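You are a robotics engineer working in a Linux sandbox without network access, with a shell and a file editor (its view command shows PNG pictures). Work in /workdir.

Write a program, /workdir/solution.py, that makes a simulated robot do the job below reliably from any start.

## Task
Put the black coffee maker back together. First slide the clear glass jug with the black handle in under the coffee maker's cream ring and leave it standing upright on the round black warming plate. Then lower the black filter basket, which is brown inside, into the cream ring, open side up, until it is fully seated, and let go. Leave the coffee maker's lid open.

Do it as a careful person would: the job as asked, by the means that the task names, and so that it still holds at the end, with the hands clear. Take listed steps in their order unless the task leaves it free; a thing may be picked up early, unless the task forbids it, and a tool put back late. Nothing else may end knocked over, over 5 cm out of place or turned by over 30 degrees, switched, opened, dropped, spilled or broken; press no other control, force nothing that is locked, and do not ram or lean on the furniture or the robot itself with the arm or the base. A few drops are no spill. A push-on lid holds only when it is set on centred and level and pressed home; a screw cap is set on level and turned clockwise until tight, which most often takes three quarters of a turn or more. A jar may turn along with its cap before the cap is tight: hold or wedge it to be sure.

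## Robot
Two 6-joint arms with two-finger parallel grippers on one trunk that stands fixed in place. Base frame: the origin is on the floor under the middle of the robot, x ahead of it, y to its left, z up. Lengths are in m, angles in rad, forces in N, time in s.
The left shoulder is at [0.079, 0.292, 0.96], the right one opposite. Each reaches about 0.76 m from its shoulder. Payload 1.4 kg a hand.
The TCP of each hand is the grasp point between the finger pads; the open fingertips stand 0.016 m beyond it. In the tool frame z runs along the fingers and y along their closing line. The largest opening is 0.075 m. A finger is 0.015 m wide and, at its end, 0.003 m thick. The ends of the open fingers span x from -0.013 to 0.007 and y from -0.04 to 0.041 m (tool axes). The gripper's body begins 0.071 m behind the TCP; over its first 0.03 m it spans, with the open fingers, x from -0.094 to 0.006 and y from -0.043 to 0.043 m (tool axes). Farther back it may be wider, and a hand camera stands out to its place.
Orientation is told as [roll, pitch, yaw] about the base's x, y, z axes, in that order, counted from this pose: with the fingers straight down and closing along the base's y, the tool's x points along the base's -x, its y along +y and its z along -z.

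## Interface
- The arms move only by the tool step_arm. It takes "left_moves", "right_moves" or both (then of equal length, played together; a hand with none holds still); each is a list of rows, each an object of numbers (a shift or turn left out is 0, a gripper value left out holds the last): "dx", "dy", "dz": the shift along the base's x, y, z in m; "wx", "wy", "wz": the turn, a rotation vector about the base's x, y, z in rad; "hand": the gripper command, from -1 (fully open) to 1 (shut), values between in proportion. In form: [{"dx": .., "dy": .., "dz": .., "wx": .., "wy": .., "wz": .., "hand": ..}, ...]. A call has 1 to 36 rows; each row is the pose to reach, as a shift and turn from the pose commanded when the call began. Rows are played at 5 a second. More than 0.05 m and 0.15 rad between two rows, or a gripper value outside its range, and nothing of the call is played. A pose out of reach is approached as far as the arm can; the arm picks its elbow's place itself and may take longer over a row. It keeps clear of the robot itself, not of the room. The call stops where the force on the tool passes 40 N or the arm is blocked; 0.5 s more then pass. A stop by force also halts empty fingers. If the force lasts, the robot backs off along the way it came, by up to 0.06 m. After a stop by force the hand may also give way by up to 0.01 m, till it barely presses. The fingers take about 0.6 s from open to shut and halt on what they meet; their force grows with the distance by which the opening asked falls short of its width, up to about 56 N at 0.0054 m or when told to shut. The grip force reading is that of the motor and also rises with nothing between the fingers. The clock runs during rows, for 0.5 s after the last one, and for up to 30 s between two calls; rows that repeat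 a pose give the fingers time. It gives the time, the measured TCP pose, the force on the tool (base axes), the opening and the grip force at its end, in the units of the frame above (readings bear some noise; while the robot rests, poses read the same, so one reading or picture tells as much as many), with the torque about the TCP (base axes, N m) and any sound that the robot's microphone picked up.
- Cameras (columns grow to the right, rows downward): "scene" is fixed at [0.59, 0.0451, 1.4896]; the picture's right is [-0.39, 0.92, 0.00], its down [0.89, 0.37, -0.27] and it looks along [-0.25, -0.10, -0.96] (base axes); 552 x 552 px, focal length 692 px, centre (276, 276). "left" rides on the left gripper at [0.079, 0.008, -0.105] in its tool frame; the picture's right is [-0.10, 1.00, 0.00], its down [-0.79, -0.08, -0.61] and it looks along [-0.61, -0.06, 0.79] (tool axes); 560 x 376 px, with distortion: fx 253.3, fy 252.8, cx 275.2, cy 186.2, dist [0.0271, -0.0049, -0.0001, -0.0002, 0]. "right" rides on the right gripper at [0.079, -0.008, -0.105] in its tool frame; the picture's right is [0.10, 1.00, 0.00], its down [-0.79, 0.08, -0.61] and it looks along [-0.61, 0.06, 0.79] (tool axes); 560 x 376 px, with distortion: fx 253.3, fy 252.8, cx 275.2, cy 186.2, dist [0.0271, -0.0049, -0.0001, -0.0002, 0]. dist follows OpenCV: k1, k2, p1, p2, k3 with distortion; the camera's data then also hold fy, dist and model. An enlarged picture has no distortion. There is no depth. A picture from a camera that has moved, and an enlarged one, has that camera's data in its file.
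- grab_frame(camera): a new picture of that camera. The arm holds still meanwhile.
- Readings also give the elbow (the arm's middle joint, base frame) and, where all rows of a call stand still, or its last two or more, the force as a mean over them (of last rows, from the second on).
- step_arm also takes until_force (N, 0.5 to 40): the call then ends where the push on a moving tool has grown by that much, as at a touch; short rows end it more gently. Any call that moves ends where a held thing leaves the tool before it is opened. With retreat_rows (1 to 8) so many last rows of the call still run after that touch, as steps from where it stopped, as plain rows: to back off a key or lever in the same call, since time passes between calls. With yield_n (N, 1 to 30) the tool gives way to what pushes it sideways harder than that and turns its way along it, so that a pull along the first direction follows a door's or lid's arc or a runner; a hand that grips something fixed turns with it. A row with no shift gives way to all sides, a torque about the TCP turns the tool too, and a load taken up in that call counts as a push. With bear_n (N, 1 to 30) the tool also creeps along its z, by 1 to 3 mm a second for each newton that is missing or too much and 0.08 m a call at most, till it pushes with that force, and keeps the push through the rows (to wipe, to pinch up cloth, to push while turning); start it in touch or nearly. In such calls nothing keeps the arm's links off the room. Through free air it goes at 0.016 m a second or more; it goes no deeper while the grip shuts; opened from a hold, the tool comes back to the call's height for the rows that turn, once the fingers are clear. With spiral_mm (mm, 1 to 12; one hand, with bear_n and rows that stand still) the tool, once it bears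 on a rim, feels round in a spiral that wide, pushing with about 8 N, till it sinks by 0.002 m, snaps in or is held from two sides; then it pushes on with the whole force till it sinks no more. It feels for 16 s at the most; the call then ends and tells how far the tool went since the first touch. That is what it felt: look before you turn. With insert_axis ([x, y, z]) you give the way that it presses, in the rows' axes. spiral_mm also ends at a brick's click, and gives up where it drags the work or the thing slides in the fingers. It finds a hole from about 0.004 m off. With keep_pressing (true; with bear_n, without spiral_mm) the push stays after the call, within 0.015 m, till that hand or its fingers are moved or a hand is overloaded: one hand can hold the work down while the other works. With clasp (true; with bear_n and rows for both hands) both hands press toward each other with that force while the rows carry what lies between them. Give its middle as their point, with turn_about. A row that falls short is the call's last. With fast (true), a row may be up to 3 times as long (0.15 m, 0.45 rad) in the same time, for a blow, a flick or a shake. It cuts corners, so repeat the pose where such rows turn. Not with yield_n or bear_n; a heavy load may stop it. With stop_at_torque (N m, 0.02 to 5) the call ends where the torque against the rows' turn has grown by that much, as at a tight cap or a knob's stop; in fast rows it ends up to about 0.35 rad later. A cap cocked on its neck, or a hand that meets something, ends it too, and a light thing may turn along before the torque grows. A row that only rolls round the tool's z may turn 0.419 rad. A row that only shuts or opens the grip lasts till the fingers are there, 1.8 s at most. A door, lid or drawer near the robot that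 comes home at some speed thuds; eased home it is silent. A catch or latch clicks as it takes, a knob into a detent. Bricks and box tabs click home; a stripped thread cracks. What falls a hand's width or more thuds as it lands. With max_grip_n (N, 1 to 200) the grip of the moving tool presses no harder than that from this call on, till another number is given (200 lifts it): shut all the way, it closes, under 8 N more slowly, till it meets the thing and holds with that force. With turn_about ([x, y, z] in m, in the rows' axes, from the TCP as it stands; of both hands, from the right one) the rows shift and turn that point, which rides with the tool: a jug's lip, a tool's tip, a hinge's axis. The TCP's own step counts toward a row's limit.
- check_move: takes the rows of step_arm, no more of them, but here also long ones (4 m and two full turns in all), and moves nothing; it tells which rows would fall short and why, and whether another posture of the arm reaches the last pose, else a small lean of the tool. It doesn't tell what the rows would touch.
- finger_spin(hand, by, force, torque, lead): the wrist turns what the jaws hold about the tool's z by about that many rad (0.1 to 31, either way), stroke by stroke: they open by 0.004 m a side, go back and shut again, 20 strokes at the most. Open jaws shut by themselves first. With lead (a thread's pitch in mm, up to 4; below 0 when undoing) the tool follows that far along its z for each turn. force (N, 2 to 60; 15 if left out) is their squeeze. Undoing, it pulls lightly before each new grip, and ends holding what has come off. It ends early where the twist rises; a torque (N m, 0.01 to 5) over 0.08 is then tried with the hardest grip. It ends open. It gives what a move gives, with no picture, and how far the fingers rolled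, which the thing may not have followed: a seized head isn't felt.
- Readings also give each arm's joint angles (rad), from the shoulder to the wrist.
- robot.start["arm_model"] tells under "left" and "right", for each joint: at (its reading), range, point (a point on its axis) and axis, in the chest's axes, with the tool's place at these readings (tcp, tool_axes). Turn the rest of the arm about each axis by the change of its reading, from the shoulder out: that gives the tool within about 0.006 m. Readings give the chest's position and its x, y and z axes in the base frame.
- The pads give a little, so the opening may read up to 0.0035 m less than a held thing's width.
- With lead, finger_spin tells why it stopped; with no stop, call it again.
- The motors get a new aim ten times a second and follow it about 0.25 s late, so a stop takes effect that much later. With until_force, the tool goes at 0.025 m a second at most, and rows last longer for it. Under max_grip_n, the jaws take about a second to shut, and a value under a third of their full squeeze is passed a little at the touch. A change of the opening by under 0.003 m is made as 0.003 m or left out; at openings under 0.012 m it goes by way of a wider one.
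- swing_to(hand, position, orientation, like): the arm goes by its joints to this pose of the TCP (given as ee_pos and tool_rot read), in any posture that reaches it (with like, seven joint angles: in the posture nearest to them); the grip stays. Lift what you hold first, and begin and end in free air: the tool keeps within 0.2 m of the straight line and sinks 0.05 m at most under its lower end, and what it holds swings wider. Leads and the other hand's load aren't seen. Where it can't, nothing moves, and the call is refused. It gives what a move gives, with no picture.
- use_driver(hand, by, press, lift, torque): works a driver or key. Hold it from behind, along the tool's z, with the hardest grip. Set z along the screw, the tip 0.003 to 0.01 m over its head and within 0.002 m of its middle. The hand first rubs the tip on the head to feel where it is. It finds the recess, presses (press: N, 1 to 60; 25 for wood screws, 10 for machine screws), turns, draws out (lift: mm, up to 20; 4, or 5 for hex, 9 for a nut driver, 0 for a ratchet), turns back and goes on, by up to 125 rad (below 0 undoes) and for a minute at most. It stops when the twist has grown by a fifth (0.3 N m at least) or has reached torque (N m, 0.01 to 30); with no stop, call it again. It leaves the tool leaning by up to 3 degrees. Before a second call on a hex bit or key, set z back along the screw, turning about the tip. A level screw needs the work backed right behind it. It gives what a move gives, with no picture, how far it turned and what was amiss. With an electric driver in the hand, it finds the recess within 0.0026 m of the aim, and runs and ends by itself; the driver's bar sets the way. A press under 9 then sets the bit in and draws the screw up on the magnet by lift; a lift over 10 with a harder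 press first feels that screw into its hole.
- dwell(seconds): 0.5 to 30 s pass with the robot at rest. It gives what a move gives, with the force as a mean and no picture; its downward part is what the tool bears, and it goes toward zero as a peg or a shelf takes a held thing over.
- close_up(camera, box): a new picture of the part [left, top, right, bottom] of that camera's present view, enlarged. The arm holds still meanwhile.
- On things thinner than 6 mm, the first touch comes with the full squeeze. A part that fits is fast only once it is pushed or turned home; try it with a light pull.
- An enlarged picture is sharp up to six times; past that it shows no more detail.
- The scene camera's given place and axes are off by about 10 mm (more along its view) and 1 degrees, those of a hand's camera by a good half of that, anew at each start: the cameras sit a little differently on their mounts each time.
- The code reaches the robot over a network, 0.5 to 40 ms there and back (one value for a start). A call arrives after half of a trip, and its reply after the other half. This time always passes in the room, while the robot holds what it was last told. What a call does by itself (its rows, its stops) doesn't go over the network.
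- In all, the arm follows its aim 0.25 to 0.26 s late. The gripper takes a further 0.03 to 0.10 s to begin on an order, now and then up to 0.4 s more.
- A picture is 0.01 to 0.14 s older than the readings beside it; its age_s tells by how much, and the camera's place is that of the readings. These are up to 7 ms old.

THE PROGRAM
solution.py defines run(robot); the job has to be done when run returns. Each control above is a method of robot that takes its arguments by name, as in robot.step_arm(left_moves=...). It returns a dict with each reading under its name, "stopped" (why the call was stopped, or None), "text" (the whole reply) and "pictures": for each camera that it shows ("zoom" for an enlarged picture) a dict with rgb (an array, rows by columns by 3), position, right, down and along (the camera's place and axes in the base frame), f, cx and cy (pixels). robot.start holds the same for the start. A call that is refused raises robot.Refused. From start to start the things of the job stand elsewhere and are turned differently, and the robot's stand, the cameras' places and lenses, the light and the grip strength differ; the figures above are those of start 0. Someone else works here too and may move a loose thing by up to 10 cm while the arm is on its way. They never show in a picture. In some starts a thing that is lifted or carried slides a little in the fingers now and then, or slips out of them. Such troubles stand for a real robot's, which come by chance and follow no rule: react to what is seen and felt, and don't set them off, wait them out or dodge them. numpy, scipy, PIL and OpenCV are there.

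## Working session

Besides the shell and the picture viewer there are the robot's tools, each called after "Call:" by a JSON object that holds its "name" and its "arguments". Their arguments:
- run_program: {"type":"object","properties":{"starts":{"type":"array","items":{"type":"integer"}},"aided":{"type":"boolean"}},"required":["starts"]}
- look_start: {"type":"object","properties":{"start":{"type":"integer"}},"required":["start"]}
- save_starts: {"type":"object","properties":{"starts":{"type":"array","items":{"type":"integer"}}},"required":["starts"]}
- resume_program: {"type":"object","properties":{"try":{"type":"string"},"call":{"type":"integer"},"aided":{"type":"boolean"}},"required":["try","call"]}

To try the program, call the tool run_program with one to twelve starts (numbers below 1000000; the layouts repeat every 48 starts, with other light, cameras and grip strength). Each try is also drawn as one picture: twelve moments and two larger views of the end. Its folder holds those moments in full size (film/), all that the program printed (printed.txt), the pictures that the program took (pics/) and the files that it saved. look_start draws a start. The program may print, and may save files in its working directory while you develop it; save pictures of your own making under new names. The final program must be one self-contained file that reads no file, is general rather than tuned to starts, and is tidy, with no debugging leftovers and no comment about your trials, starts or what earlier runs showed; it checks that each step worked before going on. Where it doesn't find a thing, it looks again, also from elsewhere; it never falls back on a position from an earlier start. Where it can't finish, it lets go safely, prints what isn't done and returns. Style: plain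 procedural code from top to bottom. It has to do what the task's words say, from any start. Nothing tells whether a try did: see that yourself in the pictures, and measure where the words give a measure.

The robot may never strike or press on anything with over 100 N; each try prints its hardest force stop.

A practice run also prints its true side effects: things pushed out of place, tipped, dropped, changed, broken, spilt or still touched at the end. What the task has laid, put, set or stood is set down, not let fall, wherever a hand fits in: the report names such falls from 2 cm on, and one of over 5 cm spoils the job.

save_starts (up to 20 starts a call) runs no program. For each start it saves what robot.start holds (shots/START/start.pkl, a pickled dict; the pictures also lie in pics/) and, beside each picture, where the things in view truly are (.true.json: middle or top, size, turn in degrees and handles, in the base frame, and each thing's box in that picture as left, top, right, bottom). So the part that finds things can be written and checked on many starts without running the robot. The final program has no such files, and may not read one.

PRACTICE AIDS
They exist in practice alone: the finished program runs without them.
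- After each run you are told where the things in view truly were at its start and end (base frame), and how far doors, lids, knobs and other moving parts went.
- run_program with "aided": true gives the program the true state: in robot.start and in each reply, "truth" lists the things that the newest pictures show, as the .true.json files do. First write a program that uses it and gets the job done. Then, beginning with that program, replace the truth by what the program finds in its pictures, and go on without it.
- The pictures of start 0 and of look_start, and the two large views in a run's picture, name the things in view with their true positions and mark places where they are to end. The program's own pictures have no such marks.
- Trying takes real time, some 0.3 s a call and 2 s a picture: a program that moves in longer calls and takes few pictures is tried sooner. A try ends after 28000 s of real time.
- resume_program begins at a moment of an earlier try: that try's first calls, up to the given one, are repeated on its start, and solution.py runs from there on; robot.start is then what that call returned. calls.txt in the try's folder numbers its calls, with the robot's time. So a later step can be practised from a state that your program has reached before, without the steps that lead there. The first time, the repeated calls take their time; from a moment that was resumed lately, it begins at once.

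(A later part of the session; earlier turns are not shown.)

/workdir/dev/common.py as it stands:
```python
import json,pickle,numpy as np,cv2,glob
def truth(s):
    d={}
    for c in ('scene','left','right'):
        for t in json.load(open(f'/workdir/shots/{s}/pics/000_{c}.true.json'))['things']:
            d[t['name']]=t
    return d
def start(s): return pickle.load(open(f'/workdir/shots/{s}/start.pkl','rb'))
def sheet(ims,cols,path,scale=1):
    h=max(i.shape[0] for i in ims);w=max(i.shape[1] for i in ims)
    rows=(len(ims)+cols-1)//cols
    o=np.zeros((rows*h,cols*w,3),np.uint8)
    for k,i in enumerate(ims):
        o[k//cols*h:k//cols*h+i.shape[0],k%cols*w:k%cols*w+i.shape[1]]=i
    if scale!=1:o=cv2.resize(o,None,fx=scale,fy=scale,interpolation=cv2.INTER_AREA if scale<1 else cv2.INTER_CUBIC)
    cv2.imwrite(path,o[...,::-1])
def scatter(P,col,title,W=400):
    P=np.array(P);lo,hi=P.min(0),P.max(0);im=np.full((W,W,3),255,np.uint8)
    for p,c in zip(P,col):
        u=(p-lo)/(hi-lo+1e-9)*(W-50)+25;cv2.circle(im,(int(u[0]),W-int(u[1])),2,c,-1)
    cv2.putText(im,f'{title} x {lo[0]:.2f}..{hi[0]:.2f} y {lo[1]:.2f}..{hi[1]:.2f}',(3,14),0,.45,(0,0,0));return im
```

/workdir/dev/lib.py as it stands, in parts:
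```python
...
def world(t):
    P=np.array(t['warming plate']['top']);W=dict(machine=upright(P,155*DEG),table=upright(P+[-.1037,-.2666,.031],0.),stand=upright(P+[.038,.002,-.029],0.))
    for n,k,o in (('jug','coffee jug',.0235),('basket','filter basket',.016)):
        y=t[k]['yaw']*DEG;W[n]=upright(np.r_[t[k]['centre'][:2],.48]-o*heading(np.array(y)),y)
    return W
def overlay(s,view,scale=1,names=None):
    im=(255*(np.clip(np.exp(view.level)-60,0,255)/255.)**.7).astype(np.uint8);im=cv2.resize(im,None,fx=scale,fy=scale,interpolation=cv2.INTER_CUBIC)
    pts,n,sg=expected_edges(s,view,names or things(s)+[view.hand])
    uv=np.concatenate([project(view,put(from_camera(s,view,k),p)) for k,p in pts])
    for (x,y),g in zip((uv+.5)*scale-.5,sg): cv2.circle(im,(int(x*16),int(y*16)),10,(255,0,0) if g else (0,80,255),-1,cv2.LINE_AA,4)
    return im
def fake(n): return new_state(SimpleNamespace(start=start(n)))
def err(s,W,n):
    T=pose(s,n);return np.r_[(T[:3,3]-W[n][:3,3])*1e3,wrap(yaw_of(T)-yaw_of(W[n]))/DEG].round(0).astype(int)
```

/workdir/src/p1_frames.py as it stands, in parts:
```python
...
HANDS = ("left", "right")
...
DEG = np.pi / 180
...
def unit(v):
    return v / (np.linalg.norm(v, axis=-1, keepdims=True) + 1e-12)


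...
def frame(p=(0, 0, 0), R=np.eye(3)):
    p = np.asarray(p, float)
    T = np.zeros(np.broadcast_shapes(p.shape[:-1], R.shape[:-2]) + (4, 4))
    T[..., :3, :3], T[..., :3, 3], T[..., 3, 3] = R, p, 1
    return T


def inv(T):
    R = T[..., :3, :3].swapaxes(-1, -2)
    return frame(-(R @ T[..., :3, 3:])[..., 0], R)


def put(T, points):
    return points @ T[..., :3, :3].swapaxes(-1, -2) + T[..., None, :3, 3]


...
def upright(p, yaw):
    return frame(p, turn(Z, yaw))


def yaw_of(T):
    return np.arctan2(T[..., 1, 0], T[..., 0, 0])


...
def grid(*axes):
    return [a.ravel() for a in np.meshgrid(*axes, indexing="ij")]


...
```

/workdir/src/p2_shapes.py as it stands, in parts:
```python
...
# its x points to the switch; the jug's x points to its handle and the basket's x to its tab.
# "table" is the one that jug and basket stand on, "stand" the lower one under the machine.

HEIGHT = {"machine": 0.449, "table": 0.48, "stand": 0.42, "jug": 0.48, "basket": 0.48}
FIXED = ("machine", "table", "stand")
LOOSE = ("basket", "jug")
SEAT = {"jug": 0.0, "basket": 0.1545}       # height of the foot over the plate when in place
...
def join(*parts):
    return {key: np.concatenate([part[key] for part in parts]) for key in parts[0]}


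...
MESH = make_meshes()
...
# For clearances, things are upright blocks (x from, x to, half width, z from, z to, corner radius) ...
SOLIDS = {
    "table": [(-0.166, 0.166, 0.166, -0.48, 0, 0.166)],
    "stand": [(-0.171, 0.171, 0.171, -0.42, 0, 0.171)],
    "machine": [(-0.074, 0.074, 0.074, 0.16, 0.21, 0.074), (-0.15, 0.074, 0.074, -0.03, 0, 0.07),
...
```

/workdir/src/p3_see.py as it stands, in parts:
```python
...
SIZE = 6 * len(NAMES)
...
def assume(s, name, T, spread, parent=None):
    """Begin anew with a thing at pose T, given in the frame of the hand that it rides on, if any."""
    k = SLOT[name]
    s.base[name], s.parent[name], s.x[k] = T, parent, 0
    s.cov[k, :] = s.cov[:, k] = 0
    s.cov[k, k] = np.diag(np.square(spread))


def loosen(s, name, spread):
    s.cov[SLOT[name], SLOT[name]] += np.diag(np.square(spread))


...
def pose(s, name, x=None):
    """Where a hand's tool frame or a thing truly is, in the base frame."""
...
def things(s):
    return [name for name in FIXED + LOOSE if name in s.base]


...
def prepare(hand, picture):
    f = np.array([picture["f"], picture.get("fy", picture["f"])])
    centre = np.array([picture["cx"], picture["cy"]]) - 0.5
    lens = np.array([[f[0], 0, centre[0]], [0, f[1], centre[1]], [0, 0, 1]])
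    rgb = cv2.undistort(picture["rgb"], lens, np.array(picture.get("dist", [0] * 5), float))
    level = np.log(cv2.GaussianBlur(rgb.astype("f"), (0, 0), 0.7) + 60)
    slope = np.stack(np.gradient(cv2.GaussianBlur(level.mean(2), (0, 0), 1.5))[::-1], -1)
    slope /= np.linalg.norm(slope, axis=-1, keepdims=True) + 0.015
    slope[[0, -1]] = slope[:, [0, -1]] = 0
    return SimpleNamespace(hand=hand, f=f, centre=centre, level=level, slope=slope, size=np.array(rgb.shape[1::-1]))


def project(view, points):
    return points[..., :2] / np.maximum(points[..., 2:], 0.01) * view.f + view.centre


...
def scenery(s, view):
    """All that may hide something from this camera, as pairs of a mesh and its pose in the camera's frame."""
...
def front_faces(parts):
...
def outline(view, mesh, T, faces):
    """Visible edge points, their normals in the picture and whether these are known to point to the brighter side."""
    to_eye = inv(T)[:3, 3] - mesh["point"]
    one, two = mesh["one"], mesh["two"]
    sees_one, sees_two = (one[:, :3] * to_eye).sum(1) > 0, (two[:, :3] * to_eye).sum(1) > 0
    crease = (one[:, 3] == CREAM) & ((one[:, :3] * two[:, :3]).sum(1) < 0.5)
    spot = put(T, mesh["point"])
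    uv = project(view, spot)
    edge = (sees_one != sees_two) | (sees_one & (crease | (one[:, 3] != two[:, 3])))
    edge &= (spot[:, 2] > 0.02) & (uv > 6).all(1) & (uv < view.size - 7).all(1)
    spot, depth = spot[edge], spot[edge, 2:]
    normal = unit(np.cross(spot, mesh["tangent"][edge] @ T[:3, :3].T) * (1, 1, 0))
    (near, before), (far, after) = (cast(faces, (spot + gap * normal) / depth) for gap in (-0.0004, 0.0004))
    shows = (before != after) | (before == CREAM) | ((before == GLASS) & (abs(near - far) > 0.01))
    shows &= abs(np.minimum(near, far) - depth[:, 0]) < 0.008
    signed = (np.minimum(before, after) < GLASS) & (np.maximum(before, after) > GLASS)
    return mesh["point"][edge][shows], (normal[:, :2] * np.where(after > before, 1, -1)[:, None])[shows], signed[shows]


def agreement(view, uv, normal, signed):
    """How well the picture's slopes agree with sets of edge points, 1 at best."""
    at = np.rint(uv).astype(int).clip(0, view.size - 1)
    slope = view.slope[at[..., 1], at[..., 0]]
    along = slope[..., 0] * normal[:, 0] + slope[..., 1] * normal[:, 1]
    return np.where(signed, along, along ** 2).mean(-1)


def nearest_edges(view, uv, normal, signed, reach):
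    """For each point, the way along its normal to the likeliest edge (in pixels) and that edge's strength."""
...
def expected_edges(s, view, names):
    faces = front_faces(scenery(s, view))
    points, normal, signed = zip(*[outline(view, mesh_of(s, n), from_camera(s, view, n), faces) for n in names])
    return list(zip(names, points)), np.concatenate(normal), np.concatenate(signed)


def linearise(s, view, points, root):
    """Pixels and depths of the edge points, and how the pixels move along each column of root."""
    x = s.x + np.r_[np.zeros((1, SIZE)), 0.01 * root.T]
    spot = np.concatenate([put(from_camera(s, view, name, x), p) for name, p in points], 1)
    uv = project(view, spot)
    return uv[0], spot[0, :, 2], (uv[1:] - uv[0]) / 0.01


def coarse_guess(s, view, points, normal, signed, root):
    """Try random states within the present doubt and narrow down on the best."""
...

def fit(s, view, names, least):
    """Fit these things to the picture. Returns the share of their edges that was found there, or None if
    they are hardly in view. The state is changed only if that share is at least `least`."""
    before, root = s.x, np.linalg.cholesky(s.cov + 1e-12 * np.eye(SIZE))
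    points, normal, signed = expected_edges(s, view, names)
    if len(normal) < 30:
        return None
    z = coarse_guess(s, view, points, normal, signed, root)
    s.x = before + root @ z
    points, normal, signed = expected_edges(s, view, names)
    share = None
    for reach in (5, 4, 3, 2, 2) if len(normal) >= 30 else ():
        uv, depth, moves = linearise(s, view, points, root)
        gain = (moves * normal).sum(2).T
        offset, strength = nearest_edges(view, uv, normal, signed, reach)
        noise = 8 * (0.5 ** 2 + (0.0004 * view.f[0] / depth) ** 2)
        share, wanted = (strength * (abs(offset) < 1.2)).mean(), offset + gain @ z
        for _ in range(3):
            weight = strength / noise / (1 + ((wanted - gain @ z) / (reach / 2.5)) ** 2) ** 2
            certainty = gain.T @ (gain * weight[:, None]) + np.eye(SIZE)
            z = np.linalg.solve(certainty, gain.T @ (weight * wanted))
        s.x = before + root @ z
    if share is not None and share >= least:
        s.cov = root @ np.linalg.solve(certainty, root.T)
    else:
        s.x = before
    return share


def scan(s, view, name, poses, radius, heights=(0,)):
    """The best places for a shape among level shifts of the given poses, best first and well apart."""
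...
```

```bash
cd /workdir; python - <<'E'
s=open('src/p3_see.py').read()
s=s.replace("""    along = slope[..., 0] * normal[:, 0] + slope[..., 1] * normal[:, 1]
    return np.where(signed, along, along ** 2).mean(-1)""","""    across = slope[..., 0] * normal[:, 0] + slope[..., 1] * normal[:, 1]
    along = slope[..., 0] * normal[:, 1] - slope[..., 1] * normal[:, 0]
    return (np.where(signed, across, across ** 2) - along ** 2).mean(-1)""")
s=s.replace("cv2.GaussianBlur(level.mean(2), (0, 0), 1.5)","cv2.GaussianBlur(level.mean(2), (0, 0), 0.9)")
s+='''

def standing(shift, yaw):
    """The doubt about a thing that stands on a known level."""
    return np.array([shift, shift, 0.0005, 0.1 * DEG, 0.1 * DEG, yaw])


def choose(s, view, name, guesses, spread, least):
    """Fit a thing from each guess at its pose and keep the best fit, if it is good enough."""
    kept = (least, s.x, s.cov, s.base, s.parent)
    first = kept
    for T in guesses:
        s.x, s.cov, s.base, s.parent = (part.copy() for part in first[1:])
        assume(s, name, T, spread)
        share = fit(s, view, [name], least) or 0
        if DEBUG: print('   choose', name, T[:3,3].round(3), round(yaw_of(T)/DEG), round(share,2))
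        if share > kept[0]:
            kept = (share, s.x, s.cov, s.base, s.parent)
    s.x, s.cov, s.base, s.parent = kept[1:]
    return kept is not first
'''
open('src/p3_see.py','w').write(s)
E
cat > /tmp/t.py <<'E'
exec(open('/workdir/dev/lib.py').read())
DEBUG=0
YAWS=np.arange(24)*15*DEG
def level(s,v,T,z):
    e=pose(s,v.hand+' camera')[:3,3];return frame(e+(T[:3,3]-e)*(z-e[2])/(T[2,3]-e[2]),T[:3,:3])
for n in range(0,36):
  W=world(truth(n));line=''
  for h in HANDS:
    s=fake(n);v=prepare(h,s.read['pictures'][h]);t=time.time();q=fit(s,v,[h],.3)
    line+=f' | {h[0]}'
    for name,z in (('ring',.449),('table',.48)):
        C=pose(s,h+' camera');d=C[:3,:3]@unit(np.array([0,-.3,1]));c=C[:3,3]+d*(z-C[2,3])/d[2]
        b=scan(s,v,name,frame(c)[None],.55,(-.04,-.02,0,.02,.04) if name=='ring' else (-.015,0,.015));tr=W['machine' if name=='ring' else name][:3,3]
        e=[np.linalg.norm((T[:3,3]-tr)[:2]) for _,T in b];k=int(np.argmax(np.array(e)<.08)) if min(e)<.08 else -1
        line+=f' {name} #{k} {b[k][0]:.2f}/{b[0 if k else 1][0]:.2f}'
        if name=='ring':
            g=sorted([x for _,T in b[:2] for x in scan(s,v,'machine',upright(T[:3,3],YAWS),.012,(-.02,0,.02))[:2]],key=lambda x:-x[0])
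            line+=f' m {g[0][0]:.2f}/{g[1][0]:.2f}'
            ok=choose(s,v,'machine',[upright(np.r_[T[:2,3],z],yaw_of(T)) for _,T in g[:2]],standing(.03,8*DEG),.3)
            if ok: line+=f' {fit(s,v,["machine"],2):.2f} {err(s,W,"machine")}'
    line+=f' {time.time()-t:.1f}s'
  print(n,line,flush=True)
E
OMP_NUM_THREADS=1 python /tmp/t.py
```

```text
0  | l ring #0 0.56/0.34 m 0.39/0.32 0.81 [ 10 -11   0  -4] table #0 0.18/0.13 2.5s | r ring #0 0.44/0.39 m 0.41/0.35 0.57 [ 14 -10   0 132] table #0 0.15/0.06 3.2s
1  | l ring #0 0.55/0.41 m 0.43/0.34 0.83 [ 5 -4  0 -2] table #0 0.22/0.16 2.3s | r ring #0 0.43/0.33 m 0.35/0.33 0.62 [ 10  -6   0 -64] table #0 0.17/0.06 2.4s
2  | l ring #0 0.47/0.39 m 0.42/0.33 0.78 [-6  8  0  1] table #0 0.32/0.19 2.2s | r ring #0 0.37/0.29 m 0.32/0.30 0.83 [-18  14   0   1] table #0 0.28/0.06 2.8s
3  | l ring #0 0.59/0.33 m 0.45/0.38 0.75 [-1 -4  0  2] table #0 0.24/0.06 3.3s | r ring #0 0.47/0.35 m 0.32/0.31 0.72 [  0  -4   0 -32] table #0 0.30/0.08 2.4s
4  | l ring #0 0.52/0.37 m 0.32/0.27 0.79 [-11  -2   0  -1] table #0 0.19/0.14 2.4s | r ring #0 0.44/0.42 m 0.36/0.34 0.73 [12 -9  0 -2] table #0 0.37/0.08 2.3s
5  | l ring #0 0.53/0.36 m 0.39/0.35 0.88 [-8 22  0  6] table #0 0.35/0.22 2.1s | r ring #0 0.50/0.41 m 0.42/0.36 0.69 [-12   9   0 -22] table #0 0.13/0.06 2.3s
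6  | l ring #0 0.52/0.37 m 0.41/0.29 0.83 [-8  2  0  0] table #0 0.34/0.14 2.9s | r ring #0 0.47/0.37 m 0.34/0.33 0.79 [-14   8   0   1] table #0 0.16/0.06 2.8s
7  | l ring #0 0.58/0.38 m 0.52/0.35 0.70 [-5 -9  0 -4] table #0 0.39/0.15 2.2s | r ring #0 0.45/0.37 m 0.39/0.38 0.82 [0 2 0 0] table #0 0.37/0.06 2.6s
8  | l ring #0 0.55/0.35 m 0.27/0.27 0.79 [ 6  0  0 -2] table #0 0.33/0.17 2.1s | r ring #0 0.48/0.36 m 0.41/0.36 0.62 [-11   0   0 158] table #0 0.19/0.06 2.7s
9  | l ring #0 0.49/0.36 m 0.38/0.27 0.83 [-4 -6  0 -1] table #0 0.17/0.14 2.2s | r ring #0 0.52/0.45 m 0.39/0.36 0.70 [  4  -5   0 -30] table #0 0.12/0.05 2.3s
10  | l ring #0 0.50/0.37 m 0.36/0.32 0.66 [-5  2  0  1] table #1 0.17/0.21 2.2s | r ring #-1 0.17/0.26 m 0.15/0.13 0.49 [ 407 -844    0 -122] table #0 0.12/0.04 2.3s
11  | l ring #0 0.60/0.38 m 0.42/0.36 0.77 [-3 -9  0  2] table #0 0.34/0.06 2.7s | r ring #-1 0.20/0.22 m 0.03/0.02 table #0 0.27/0.05 2.2s
12  | l ring #0 0.59/0.40 m 0.45/0.34 0.74 [ -4 -12   0   0] table #0 0.39/0.16 2.5s | r ring #0 0.45/0.42 m 0.37/0.34 0.80 [-13  -1   0  -1] table #0 0.40/0.06 2.0s
13  | l ring #0 0.44/0.33 m 0.38/0.32 0.77 [6 5 0 0] table #0 0.21/0.17 2.6s | r ring #0 0.49/0.43 m 0.38/0.38 0.77 [3 0 0 0] table #0 0.12/0.05 2.0s
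14  | l ring #0 0.58/0.35 m 0.42/0.33 0.78 [1 3 0 1] table #0 0.20/0.12 2.4s | r ring #0 0.49/0.37 m 0.34/0.30 0.69 [ -9  12   0 -33] table #0 0.13/0.06 2.5s
15  | l ring #0 0.51/0.36 m 0.38/0.29 0.76 [11 -1  0 -1] table #0 0.29/0.13 2.4s | r ring #0 0.42/0.41 m 0.40/0.36 0.65 [ -8  -2   0 143] table #0 0.11/0.09 2.0s
16  | l ring #0 0.40/0.37 m 0.29/0.26 0.76 [11 -1  0  1] table #1 0.17/0.17 2.0s | r ring #0 0.44/0.43 m 0.38/0.36 0.75 [1 0 0 0] table #0 0.19/0.07 2.3s
17  | l ring #0 0.52/0.39 m 0.36/0.32 0.81 [-19   7   0   4] table #0 0.22/0.17 2.5s | r ring #0 0.45/0.45 m 0.30/0.29 0.71 [ -6  -3   0 -38] table #0 0.15/0.06 2.3s
18  | l ring #0 0.46/0.34 m 0.47/0.33 0.78 [-1 12  0  6] table #0 0.26/0.12 2.9s | r ring #0 0.47/0.42 m 0.40/0.34 0.76 [ 1 -1  0 -1] table #0 0.29/0.06 2.0s
19  | l ring #0 0.50/0.44 m 0.40/0.40 0.80 [  7 -10   0  -2] table #0 0.27/0.09 2.0s | r ring #0 0.52/0.40 m 0.35/0.34 0.76 [-12  10   0   2] table #0 0.10/0.07 2.3s
20  | l ring #0 0.56/0.38 m 0.34/0.34 0.82 [20  9  0  3] table #0 0.28/0.18 2.1s | r ring #0 0.33/0.32 m 0.33/0.30 0.87 [13  5  0 -1] table #0 0.34/0.06 3.2s
21  | l ring #0 0.52/0.33 m 0.38/0.30 0.80 [ 10 -10   0  -4] table #1 0.11/0.13 2.5s | r ring #0 0.41/0.38 m 0.40/0.40 0.80 [-13   3   0   3] table #0 0.19/0.09 2.4s
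22  | l ring #0 0.39/0.28 m 0.33/0.28 0.72 [11  6  0  2] table #0 0.21/0.07 3.2s | r ring #0 0.41/0.38 m 0.35/0.29 0.80 [20  1  0  1] table #0 0.10/0.06 2.5s
23  | l ring #0 0.49/0.37 m 0.42/0.37 0.79 [ 6 -7  0 -1] table #0 0.22/0.20 2.5s | r ring #0 0.43/0.42 m 0.33/0.31 0.70 [  6  -3   0 -73] table #0 0.12/0.06 2.7s
24  | l ring #0 0.48/0.31 m 0.41/0.39 0.83 [ -2 -13   0  -4] table #0 0.08/0.07 2.7s | r ring #0 0.47/0.33 m 0.36/0.33 0.82 [11 -7  0 -4] table #0 0.12/0.11 2.2s
25  | l ring #0 0.34/0.26 m 0.30/0.22 0.82 [-17  -8   0  -3] table #0 0.24/0.10 3.4s | r ring #0 0.37/0.35 m 0.29/0.26 0.66 [  0  10   0 -35] table #0 0.16/0.05 3.0s
26  | l ring #0 0.47/0.30 m 0.36/0.35 0.72 [-4  2  0 27] table #0 0.20/0.08 2.7s | r ring #0 0.46/0.36 m 0.37/0.34 0.82 [6 2 0 1] table #0 0.24/0.05 2.4s
27  | l ring #0 0.55/0.38 m 0.32/0.30 0.69 [18 -7  0 -1] table #0 0.30/0.07 2.7s | r ring #0 0.33/0.31 m 0.33/0.31 0.62 [  3  -8   0 -77] table #0 0.26/0.10 2.6s
28  | l ring #0 0.46/0.40 m 0.39/0.35 0.80 [-3 11  0  3] table #0 0.28/0.05 2.9s | r ring #0 0.48/0.38 m 0.35/0.33 0.75 [12 -3  0 -2] table #0 0.21/0.06 2.1s
29  | l ring #0 0.58/0.32 m 0.32/0.27 0.88 [18  9  0  3] table #0 0.32/0.13 2.5s | r ring #0 0.40/0.39 m 0.39/0.36 0.84 [ 8 -9  0 -2] table #0 0.15/0.06 2.0s
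30  | l ring #0 0.53/0.38 m 0.34/0.27 0.79 [7 5 0 0] table #0 0.42/0.14 2.3s | r ring #-1 0.21/0.23 m 0.09/0.08 table #0 0.15/0.06 2.4s
31  | l ring #0 0.49/0.30 m 0.32/0.32 0.77 [18  6  0  4] table #1 0.13/0.18 2.1s | r ring #0 0.45/0.36 m 0.39/0.38 0.79 [-15  10   0   2] table #0 0.21/0.05 2.2s
32  | l ring #0 0.45/0.32 m 0.35/0.34 0.82 [13 -8  0  0] table #0 0.15/0.09 2.4s | r ring #0 0.44/0.42 m 0.36/0.33 0.62 [  4  -4   0 160] table #4 0.05/0.07 2.3s
33  | l ring #0 0.58/0.33 m 0.38/0.28 0.85 [ 9 -2  0 -1] table #1 0.09/0.17 2.1s | r ring #0 0.50/0.38 m 0.41/0.41 0.59 [ -6  -3   0 158] table #0 0.14/0.05 1.9s
34  | l ring #0 0.44/0.35 m 0.42/0.31 0.81 [ 2 -5  0 -1] table #0 0.16/0.14 2.3s | r ring #0 0.47/0.37 m 0.43/0.35 0.77 [ 7 -5  0  1] table #1 0.09/0.09 2.1s
35  | l ring #0 0.61/0.37 m 0.54/0.36 0.80 [ -4 -18   0  -4] table #1 0.12/0.14 2.3s | r ring #0 0.35/0.32 m 0.33/0.31 0.84 [  1 -10   0  -4] table #0 0.15/0.07 2.1s
```

```bash
cd /workdir; cat > /tmp/t2.py <<'E'
exec(open('/workdir/dev/lib.py').read())
DEBUG=0;ims=[]
for n,h in ((0,'right'),(8,'right'),(32,'right'),(26,'left'),(33,'left'),(10,'right')):
    W=world(truth(n));s=fake(n);v=prepare(h,s.read['pictures'][h]);fit(s,v,[h],.3)
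    for k in W: assume(s,k,W[k],standing(.001,.01))
    print(n,[round(x or 0,2) for x in [fit(s,v,FIXED,.2)]+[fit(s,v,[k],2) for k in W]]);ims.append(overlay(s,v,1.2))
sheet(ims,3,'/workdir/view/a.png')
E
OMP_NUM_THREADS=1 python /tmp/t2.py
```

```text
0 [np.float32(0.81), np.float32(0.79), np.float32(0.83), np.float32(0.86), np.float32(0.75), np.float32(0.81)]
8 [np.float32(0.83), np.float32(0.79), np.float32(0.8), np.float32(0.93), np.float32(0.78), np.float32(0.83)]
32 [np.float32(0.84), np.float32(0.79), np.float32(0.83), np.float32(0.94), np.float32(0.87), np.float32(0.89)]
26 [np.float32(0.78), np.float32(0.75), np.float32(0.77), np.float32(0.87), np.float32(0.88), np.float32(0.88)]
33 [np.float32(0.84), np.float32(0.8), np.float32(0.86), np.float32(0.87), np.float32(0.78), np.float32(0.86)]
10 [np.float32(0.91), np.float32(1.0), np.float32(0.96), np.float32(0.72), np.float32(0.76), np.float32(0.8)]
```

View /workdir/view/a.png

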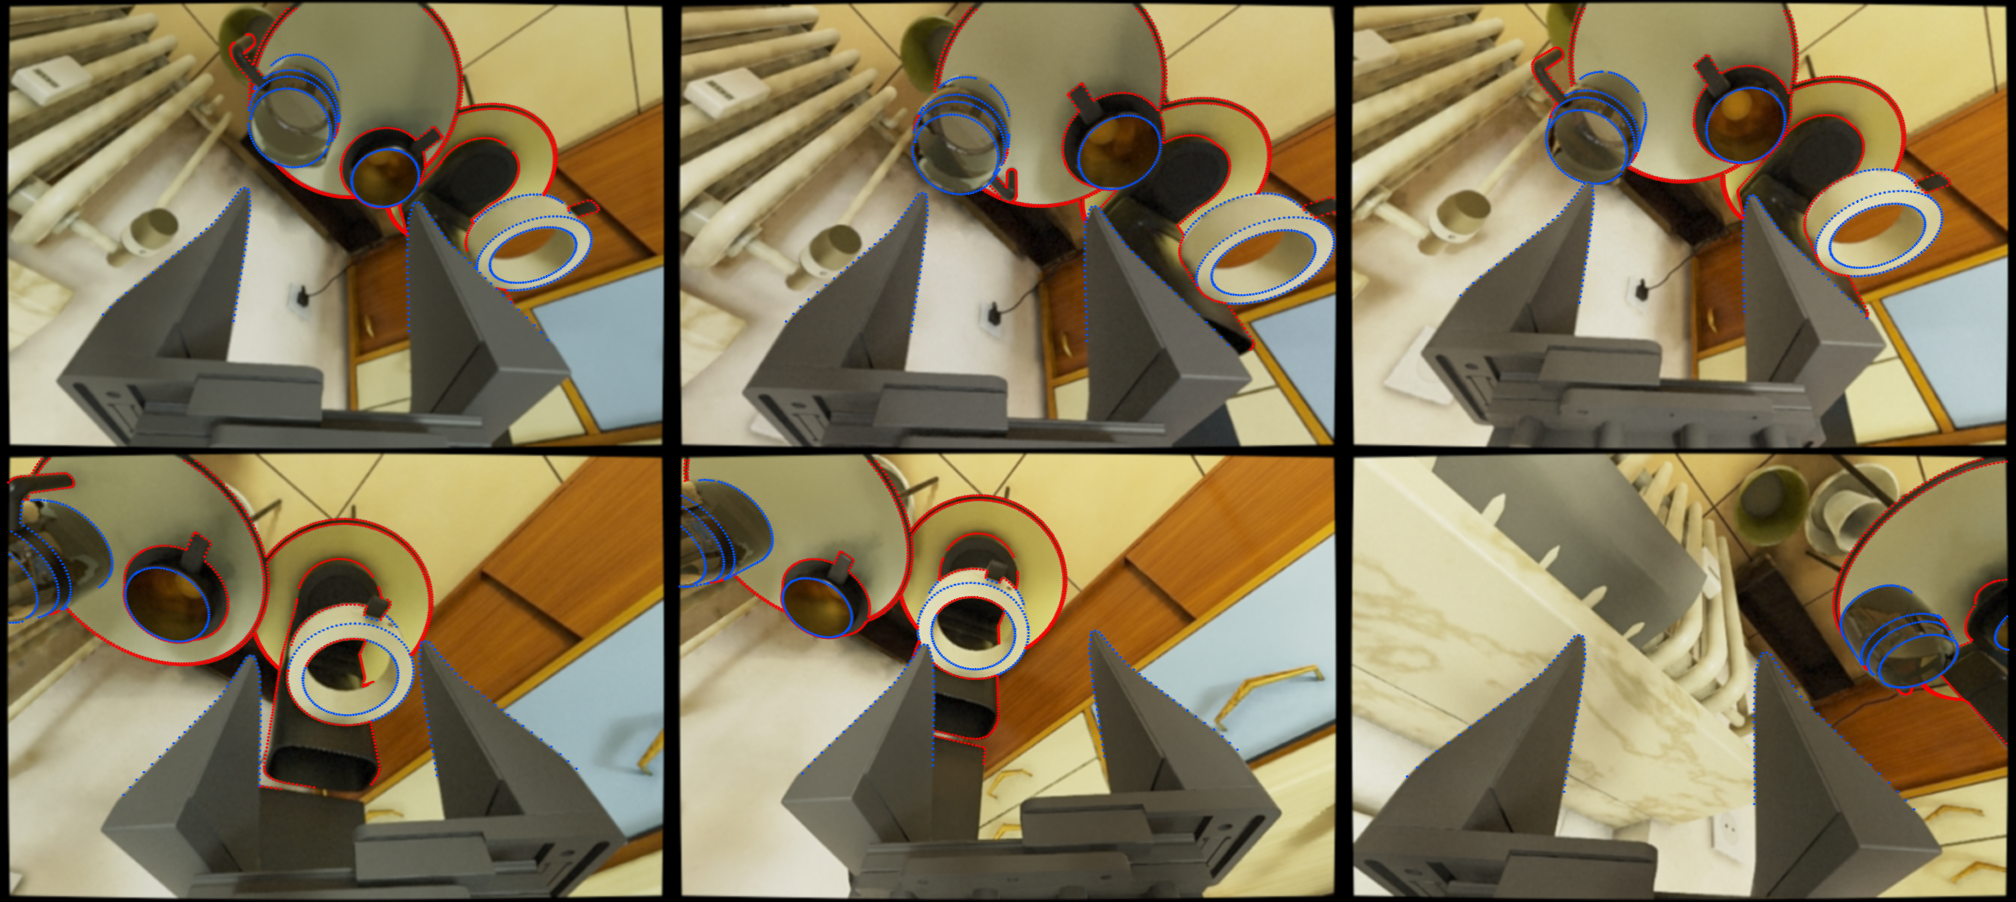

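```bash
cd /workdir; python - <<'E'
s=open('src/p2_shapes.py').read()
s=s.replace('''HEIGHT = {"machine": 0.449, "table": 0.48, "stand": 0.42, "jug": 0.48, "basket": 0.48}
FIXED = ("machine", "table", "stand")
''','''# "ring" stands in for the machine until it is known which way that faces.

HEIGHT = {"ring": 0.449, "machine": 0.449, "table": 0.48, "stand": 0.42, "jug": 0.48, "basket": 0.48}
ROUND = {"machine": 0.075, "jug": 0.062, "basket": 0.067}       # what lies beyond this radius shows the turn
FIXED = ("ring", "table", "stand", "machine")
''').replace('machine.\n\n# "ring"','machine.\n# "ring"')
s=s.replace('''SOLIDS = {
''','''SOLIDS = {
    "ring": [(-0.2, 0.2, 0.2, 0, 0.3, 0.2)],
''')
open('src/p2_shapes.py','w').write(s)
s=open('src/p3_see.py').read()
s=s.replace("(uv > 6).all(1) & (uv < view.size - 7).all(1)","(uv > 10).all(1) & (uv < view.size - 11).all(1)")
s=s[:s.index('def fit(')]+'''def fit(s, view, names, least=0.5):
    """Fit these things to the picture, and keep the result if at least that share of their edges is found.
    Returns the share, the surplus of found edge points over missed ones, and the same for the parts
    that show a thing's turn; or None if the things are hardly in view."""
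    before, root = s.x, np.linalg.cholesky(s.cov + 1e-12 * np.eye(SIZE))
    points, normal, signed = expected_edges(s, view, names)
    if len(normal) < 30:
        return None
    z = coarse_guess(s, view, points, normal, signed, root)
    s.x = before + root @ z
    points, normal, signed = expected_edges(s, view, names)
    if len(normal) < 30:
        s.x = before
        return None
    for reach in (5, 4, 3, 2, 2):
        uv, depth, moves = linearise(s, view, points, root)
        gain = (moves * normal).sum(2).T
        offset, strength = nearest_edges(view, uv, normal, signed, reach)
        noise = 8 * (0.5 ** 2 + (0.0004 * view.f[0] / depth) ** 2)
        wanted = offset + gain @ z
        for _ in range(3):
            weight = strength / noise / (1 + ((wanted - gain @ z) / (reach / 2.5)) ** 2) ** 2
            certainty = gain.T @ (gain * weight[:, None]) + np.eye(SIZE)
            z = np.linalg.solve(certainty, gain.T @ (weight * wanted))
        s.x = before + root @ z
    found = strength * (abs(offset) < 1 + 0.0003 * view.f[0] / depth)
    jutting = np.concatenate([np.hypot(p[:, 0], p[:, 1]) > ROUND.get(name, 1) for name, p in points])
    if found.mean() >= least:
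        s.cov = root @ np.linalg.solve(certainty, root.T)
    else:
        s.x = before
    return SimpleNamespace(share=found.mean(), surplus=(2 * found - 1).sum(), turn=(2 * found[jutting] - 1).sum())


# ---------------------------------------------------------------- finding the things

def scan(s, view, name, poses, radius, heights=(0,)):
    """The best places for a shape among level shifts of the given poses, best first and well apart."""
    eye = inv(pose(s, view.hand + " camera"))
    step = max(0.0025, 0.01 * np.linalg.norm(put(eye, poses[:1, :3, 3])))
    across = step * np.arange(-(radius // step), radius // step + 1)
    shifts = np.stack(grid(across, across, heights), 1)
    shifts = shifts[np.hypot(shifts[:, 0], shifts[:, 1]) <= radius]
    in_front = [part for part in scenery(s, view) if radius < 0.05 and part[0] is not MESH[name]]
    merits = np.zeros((len(poses), len(shifts)))
    for T, merit in zip(poses, merits):
        points, normal, signed = outline(view, MESH[name], eye @ T, front_faces([(MESH[name], eye @ T), *in_front]))
        if len(points) >= 20:
            few = slice(None, None, 1 + len(points) * len(shifts) // 600000)
            spot = put(eye @ T, points[few]).astype("f") + (shifts @ eye[:3, :3].T).astype("f")[:, None]
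            merit[:] = len(points) * agreement(view, project(view, spot), normal[few], signed[few])
    best = []
    for _ in range(6):
        i, j = np.unravel_index(merits.argmax(), merits.shape)
        if merits[i, j] > 0:
            best.append(frame(shifts[j]) @ poses[i])
        alike = np.linalg.norm(poses[:, :3, :3] - poses[i, :3, :3], axis=(1, 2)) < 0.9
        merits[np.ix_(alike, np.linalg.norm((shifts - shifts[j])[:, :2], axis=1) < 0.025)] = -1
    return best


def standing(shift, yaw):
    """The doubt about a thing that stands on a known level."""
    return np.array([shift, shift, 0.0005, 0.1 * DEG, 0.1 * DEG, yaw])


def belief(s):
    return s.x.copy(), s.cov.copy(), dict(s.base), dict(s.parent)


def adopt(s, kept):
    s.x, s.cov, s.base, s.parent = (part.copy() for part in kept)


def choose(s, view, name, guesses, spread, needed):
    """Fit a thing anew from each guess at its pose and keep the best fit, if its surplus is more than needed."""
    before = kept = belief(s)
    best = None
    for T in guesses:
        adopt(s, before)
        assume(s, name, T, spread)
        result = fit(s, view, [name])
        if DEBUG: print('   choose', name, T[:3,3].round(3), round(yaw_of(T)/DEG), show(result), needed)
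        if result and result.share > 0.62 and result.surplus > needed:
            best, needed, kept = result, result.surplus, belief(s)
    adopt(s, kept)
    return best


def gap(a, b):
    """Level distance between two poses."""
    return np.linalg.norm(a[..., :2, 3] - b[..., :2, 3], axis=-1)


def find_fixed(s, view):
    """Look for whichever of the machine and the tables is not known yet."""
    eye = pose(s, view.hand + " camera")
    sight = eye[:3, :3] @ (0, -0.3, 1)
    for name in FIXED:
        machine = [pose(s, n) for n in ("ring", "machine") if n in s.base]
        if name in s.base or bool(machine) == (name == "ring"):
            continue
        if name == "machine":
            del s.base["ring"]
            guesses = scan(s, view, name, upright(machine[0][:3, 3], np.arange(0, 360, 10) * DEG), 0.008)[:3]
            if not choose(s, view, name, guesses, standing(0.01, 5 * DEG), 100):
                assume(s, "ring", machine[0], standing(0.01, 0))
            continue
        middle = eye[:3, 3] + sight * (HEIGHT[name] - eye[2, 3]) / min(sight[2], -0.3)
        if name == "stand":
            middle[:2] = machine[0][:2, 3]
        guesses = scan(s, view, name, frame(middle)[None], 0.12 if name == "stand" else 0.55,
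                       np.linspace(-0.04, 0.04, 5) / (2 if machine else 1))
        guesses = [frame((*T[:2, 3], HEIGHT[name])) for T in guesses if name != "table" or gap(T, machine[0]) > 0.16]
        choose(s, view, name, guesses[:3], standing(0.03, 0), 60)


def follow_loose(s, view, name):
    """Find a loose thing where it was, or else wherever it stands on the table now."""
    result = None
    if name in s.base:
        loosen(s, name, standing(0.004, 3 * DEG))
        result = fit(s, view, [name], 0.6)
        if result is None or (result.share > 0.7 and result.turn > 8):
            return result
    if "table" not in s.base:
        return result
    table = pose(s, "table")
    guesses = scan(s, view, name, upright(table[:3, 3], np.arange(0, 360, 15) * DEG), 0.16)
    guesses = [T for T in guesses if all(gap(T, pose(s, n)) > 0.09 for n in LOOSE if n != name and n in s.base)]
    needed = max(40, result.surplus + 12 if result else 0)
    return choose(s, view, name, guesses[:4], standing(0.005, 8 * DEG), needed) or result


def digest(s, hand, picture):
    """Bring what is known up to date with a picture. Returns how well each loose thing showed in it."""
    view = prepare(hand, picture)
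    fit(s, view, [hand], 0.6)
    known = [name for name in things(s) if name in FIXED]
    result = fit(s, view, known, 0.55) if known else None
    if DEBUG: print('  fixed', show(result))
    if "machine" not in s.base or "table" not in s.base or "stand" not in s.base:
        find_fixed(s, view)
    return {name: follow_loose(s, view, name) for name in LOOSE}
'''
open('src/p3_see.py','w').write(s)
s=open('dev/lib.py').read()
s+='''
DEBUG=0
def show(r): return '-' if r is None else f'{r.share:.2f}/{r.surplus:.0f}/{r.turn:.0f}'
'''
open('dev/lib.py','w').write(s)
E
cat > /tmp/t.py <<'E'
exec(open('/workdir/dev/lib.py').read())
A=[int(a) for a in sys.argv[1:]];DEBUG=len(A)==1
for n in (A if DEBUG else range(*A)):
  W=world(truth(n));line='';s=fake(n);t=time.time()
  for h in HANDS:
    r=digest(s,h,s.read['pictures'][h]);line+=' '+''.join(k[0] for k in things(s))+' '+' '.join(show(x) for x in r.values())
  print(n,line,*[k[0]+str(err(s,W,k)[[0,1,3]]).replace('  ',' ') for k in W if k in s.base],f'{time.time()-t:.0f}s',flush=True)
E
export OMP_NUM_THREADS=1; python /tmp/t.py 0 18 > /tmp/a & python /tmp/t.py 18 36 > /tmp/b; wait; cat /tmp/a /tmp/b
```

```text
0  tsmbj 0.79/123/10 0.76/167/52 tsmbj 0.84/137/16 0.76/139/3 m[ 9 -8 -3] t[-5 -2 0] s[ 8 -9 0] j[-8 1 -3] b[-3 -4 -3] 5s
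1  tsmbj 0.79/126/5 0.71/130/28 tsmbj 0.85/133/12 0.76/141/20 m[-1 -7 -2] t[-8 -4 0] s[-2 -8 0] j[-8 -2 -1] b[-5 -4 -2] 4s
2  tsmbj 0.87/161/16 0.84/209/50 tsmbj 0.89/164/18 0.82/175/18 m[-7 10 2] t[4 6 0] s[-8 12 0] j[7 6 3] b[0 3 2] 4s
3  tsmbj 0.86/155/12 0.83/188/56 tsmbj 0.88/163/15 0.78/165/48 m[ 1 -14 -3] t[-14 -8  0] s[ -1 -16  0] j[-23 -9 -3] b[-12 -4 -3] 4s
4  tsmbj 0.86/159/16 0.83/195/53 tsmbj 0.89/168/16 0.57/40/-12 m[-6 -6 0] t[-6 -5 0] s[-6 -6 0] j[-7 -5 0] b[-6 -5 0] 5s
5  tsmb 0.89/169/12 - tsmbj 0.86/151/11 0.73/127/14 m[-7 17 4] t[13 10 0] s[-8 20 0] j[16 7 5] b[ 7 13 5] 5s
6  tsmbj 0.85/155/16 0.76/175/50 tsmbj 0.89/163/15 0.82/175/24 m[-5 6 1] t[1 5 0] s[-5 7 0] j[2 8 0] b[-1 3 2] 4s
7  tsmbj 0.78/123/1 0.66/105/45 tsmbj 0.91/163/15 0.81/180/19 m[-4 -9 -2] t[-13 -5  0] s[ -4 -11  0] j[-17 -7 -2] b[-10 -4 -2] 4s
8  tsmbj 0.83/145/16 0.78/170/55 tsmbj 0.84/131/16 0.80/168/42 m[ 1 -3 -2] t[-6 0 0] s[ 0 -4 0] j[-11  0 -2] b[-4 0 -2] 4s
9  tsmbj 0.90/175/16 0.78/171/53 tsmbj 0.89/165/14 0.87/215/49 m[-3 0 0] t[-3 1 0] s[-4 0 0] j[-5 2 -1] b[-4 2 0] 4s
10  tsmb 0.70/87/16 - tsmbj 0.94/51/0 0.80/173/2 m[-15  0  2] t[ 1 -4 0] s[-13  1  0] j[5 2 2] b[-4 -3 4] 5s
11   - -  - - 1s
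12  tsmbj 0.84/148/12 0.82/201/56 tsmbj 0.93/183/16 0.68/100/-2 m[ -4 -10  1] t[-12 -6  0] s[ -4 -11  0] j[-15 -8 -4] b[-11 -4 -2] 5s
13  tsmb 0.85/157/16 - tsmbj 0.85/146/15 0.70/109/-1 m[7 2 3] t[7 3 0] s[6 2 0] j[  6  3 -178] b[7 3 0] 5s
14   - - m - - m[-22 23  3] 2s
15  tsmbj 0.86/160/16 0.76/161/41 tsmbj 0.88/150/15 0.83/190/45 m[6 3 0] t[7 4 0] s[6 4 0] j[6 5 0] b[6 4 0] 4s
16  tsmbj 0.84/152/16 0.84/178/54 tsmbj 0.91/173/16 0.84/209/31 m[3 2 1] t[7 1 0] s[3 3 0] j[7 2 1] b[5 1 1] 4s
17  tsmbj 0.93/124/16 0.74/136/-13 tsmbj 0.90/140/14 0.81/161/-11 m[-14  4  3] t[-11  3  0] s[-15  4  0] j[-12  4 -98] b[-12  3  0] 5s
18  tsmbj 0.92/156/11 0.72/121/2 tsmbj 0.81/118/12 0.78/145/-11 m[-8 9 3] t[6 4 0] s[-9 11 0] j[ 10  4 105] b[3 6 4] 5s
19  tsmbj 0.87/158/16 0.88/247/46 tsmbj 0.92/160/14 0.80/178/26 m[ 4 -11 -2] t[-4 -8 0] s[ 3 -12  0] j[-7 -8 -2] b[-2 -8 -2] 4s
20  tsmb 0.81/133/12 - tsmbj 0.90/153/15 0.82/153/-9 m[13 2 0] t[15 1 0] s[11 3 0] j[ 15  1 -68] b[14 2 1] 5s
21  sm - - tsmbj 0.88/162/12 0.88/216/47 m[ 0 -6 -4] t[-5 -5 0] s[-1 -8 0] j[-7 -4 -1] b[-4 -4 -1] 4s
22  tsmb 0.85/155/14 - tsmb 0.92/168/14 - m[13 7 2] t[25 3 0] s[12 9 0] b[22 4 2] 5s
23  tsmbj 0.83/147/16 0.77/140/53 tsmbj 0.86/122/14 0.84/196/47 m[ 2 -7 -3] t[-9 -2 0] s[ 2 -8 0] j[-15 -3 -3] b[-5 -3 -3] 4s
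24  sm - - tsmb 0.94/184/16 - m[-7 -8 -3] t[-17 -2  0] s[-5 -9 0] b[-14  1 -2] 4s
25  tsmb 0.82/141/12 - tsmb 0.81/133/18 - m[-13  4 -1] t[-17  6  0] s[-14  5  0] b[-10  8  0] 5s
26   - -  - - 1s
27  tsmbj 0.90/130/12 0.81/201/52 tsmbj 0.66/67/4 0.73/127/-7 m[ 16 -12  2] t[ 4 -6 0] s[ 14 -12  0] j[ 1 -6 -2] b[ 1 -10 -3] 6s
28   - - m - - m[ 8 -6 -1] 2s
29  tsmb 0.87/155/8 - tsmbj 0.85/148/14 0.85/135/-9 m[12 0 0] t[13 0 0] s[12 1 0] j[ 11  1 -160] b[12 1 0] 5s
30  tsmbj 0.89/171/16 0.85/242/54 tsmbj 0.83/66/9 0.88/230/42 m[6 1 3] t[3 2 0] s[6 1 0] j[ 3 2 -2] b[ 4 2 -1] 4s
31  tsmb 0.82/140/16 - tsmb 0.76/106/7 - m[21 10 4] t[40 4 0] s[19 13 0] b[32 0 2] 6s
32  sm - - sm - - m[ 3 -4 -1] s[ 2 -4 0] 3s
33  sm - - sm - - m[ 4 -3 -1] s[ 5 -3 0] 2s
34   - - m - - m[ 2 -3 2] 2s
35  tsmbj 0.86/158/16 0.79/193/54 tsmbj 0.90/170/16 0.83/191/43 m[ -8 -16 -4] t[-27 -7  0] s[ -8 -19  0] j[-35 -11 -4] b[-20 -9 -4] 4s
```

```bash
cd /workdir; export OMP_NUM_THREADS=1; for n in 11 14 32 22 20; do python /tmp/t.py $n; done | cut -c1-110
```

```text
  fixed -
   choose ring [0.844 0.516 0.449] 0 - 60
   choose ring [0.736 0.439 0.449] 0 - 60
   choose ring [0.413 0.07  0.449] 0 0.34/-70/0 60
  fixed -
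   choose ring [ 0.392 -0.207  0.449] 0 0.34/-80/0 60
   choose ring [ 0.426 -0.429  0.449] 0 0.46/-19/0 60
   choose ring [ 0.515 -0.513  0.449] 0 0.30/-77/0 60
11   - -  - - 1s
  fixed -
   choose ring [0.953 0.413 0.449] 0 - 60
   choose ring [0.518 0.193 0.449] 0 0.47/-13/0 60
   choose ring [0.921 0.403 0.449] 0 - 60
  fixed -
   choose ring [0.532 0.015 0.449] 0 0.23/-139/0 60
   choose ring [0.613 0.243 0.449] 0 0.87/180/0 60
   choose ring [0.547 0.096 0.449] 0 0.41/-46/0 180.44888
   choose table [0.91  0.096 0.48 ] 0 0.34/-56/0 60
   choose table [0.886 0.087 0.48 ] 0 0.44/-10/0 60
   choose table [ 0.622 -0.064  0.48 ] 0 0.26/-177/0 60
   choose stand [0.646 0.204 0.42 ] 0 0.56/31/0 60
   choose stand [0.639 0.177 0.42 ] 0 0.56/31/0 60
   choose machine [0.606 0.191 0.449] 160 0.76/188/18 100
   choose machine [0.606 0.191 0.449] 110 0.67/112/-52 188.07751
   choose machine [0.606 0.191 0.449] -40 0.56/47/-84 188.07751
14   - - m - - m[-22 23  3] 2s
  fixed -
   choose ring [0.438 0.012 0.449] 0 0.37/-57/0 60
   choose ring [0.459 0.204 0.449] 0 0.43/-29/0 60
   choose ring [0.459 0.151 0.449] 0 0.74/110/0 60
   choose table [1.071 0.191 0.48 ] 0 0.29/-44/0 60
   choose table [1.046 0.196 0.48 ] 0 0.30/-41/0 60
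   choose table [0.981 0.181 0.48 ] 0 0.17/-104/0 60
   choose stand [0.556 0.129 0.42 ] 0 0.77/186/0 60
   choose stand [0.545 0.151 0.42 ] 0 0.76/184/0 186.47809
   choose stand [0.595 0.123 0.42 ] 0 0.74/169/0 186.47809
   choose machine [0.522 0.129 0.449] 150 0.78/203/78 100
   choose machine [0.522 0.129 0.449] -100 0.50/0/-90 202.56122
   choose machine [0.522 0.129 0.449] -160 0.52/14/-105 202.56122
  fixed 0.74/316/16
   choose table [ 0.582 -0.327  0.48 ] 0 0.18/-254/0 60
   choose table [ 0.582 -0.384  0.48 ] 0 0.13/-273/0 60
   choose table [ 0.607 -0.353  0.48 ] 0 0.18/-251/0 60
32  sm - - sm - - m[ 3 -4 -1] s[ 2 -4 0] 3s
  fixed -
   choose ring [0.438 0.002 0.449] 0 0.37/-64/0 60
   choose ring [0.423 0.185 0.449] 0 0.20/-128/0 60
   choose ring [0.519 0.139 0.449] 0 0.76/107/0 60
   choose table [ 0.491 -0.105  0.48 ] 0 0.79/140/0 60
   choose table [ 0.453 -0.109  0.48 ] 0 0.79/141/0 139.87888
   choose table [ 0.444 -0.133  0.48 ] 0 0.79/143/0 141.23164
   choose stand [0.567 0.135 0.42 ] 0 0.69/130/0 60
   choose stand [0.507 0.173 0.42 ] 0 0.69/134/0 129.91422
   choose stand [0.623 0.179 0.42 ] 0 0.69/130/0 134.06155
   choose machine [0.532 0.138 0.449] 160 0.75/150/38 100
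   choose machine [0.532 0.138 0.449] -130 0.53/24/-73 150.30627
   choose machine [0.532 0.138 0.449] -90 0.49/-9/-96 150.30627
   choose basket [ 0.473 -0.046  0.48 ] -45 0.85/155/14 40
   choose basket [ 0.473 -0.046  0.48 ] -90 0.79/127/-16 154.96115
   choose basket [ 0.473 -0.046  0.48 ] -150 0.77/119/-15 154.96115
   choose basket [ 0.473 -0.046  0.48 ] 120 0.81/137/-10 154.96115
  fixed 0.81/486/17
22  tsmb 0.85/155/14 - tsmb 0.92/168/14 - m[13 7 2] t[25 3 0] s[12 9 0] b[22 4 2] 5s
  fixed -
   choose ring [0.576 0.215 0.449] 0 0.79/138/0 60
   choose ring [0.837 0.507 0.449] 0 - 137.94215
   choose ring [0.801 0.489 0.449] 0 0.59/13/0 137.94215
   choose table [ 0.508 -0.067  0.48 ] 0 0.76/228/0 60
   choose table [0.862 0.053 0.48 ] 0 0.24/-95/0 227.79883
   choose table [0.765 0.47  0.48 ] 0 0.14/-257/0 227.79883
   choose stand [0.639 0.213 0.42 ] 0 0.70/137/0 60
   choose machine [0.604 0.206 0.449] 160 0.85/282/87 100
   choose machine [0.604 0.206 0.449] -160 0.55/43/-133 281.74573
   choose machine [0.604 0.206 0.449] -90 0.61/89/-78 281.74573
   choose basket [0.549 0.012 0.48 ] 135 0.81/133/12 40
   choose basket [0.549 0.012 0.48 ] 45 0.79/122/-2 133.41925
   choose basket [0.549 0.012 0.48 ] -15 0.73/100/-9 133.41925
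   choose basket [0.549 0.012 0.48 ] -90 0.71/94/-14 133.41925
  fixed 0.84/507/41
   choose jug [ 0.425 -0.101  0.48 ] -15 0.79/144/-17 40
   choose jug [ 0.425 -0.101  0.48 ] 75 0.71/118/-45 144.30441
   choose jug [ 0.425 -0.101  0.48 ] 135 0.70/110/-49 144.30441
   choose jug [ 0.425 -0.101  0.48 ] 180 0.82/153/-9 144.30441
20  tsmb 0.81/133/12 - tsmbj 0.90/153/15 0.82/153/-9 m[13 2 0] t[15 1 0] s[11 3 0] j[ 15  1 -68] b[14 2 1] 5s
```

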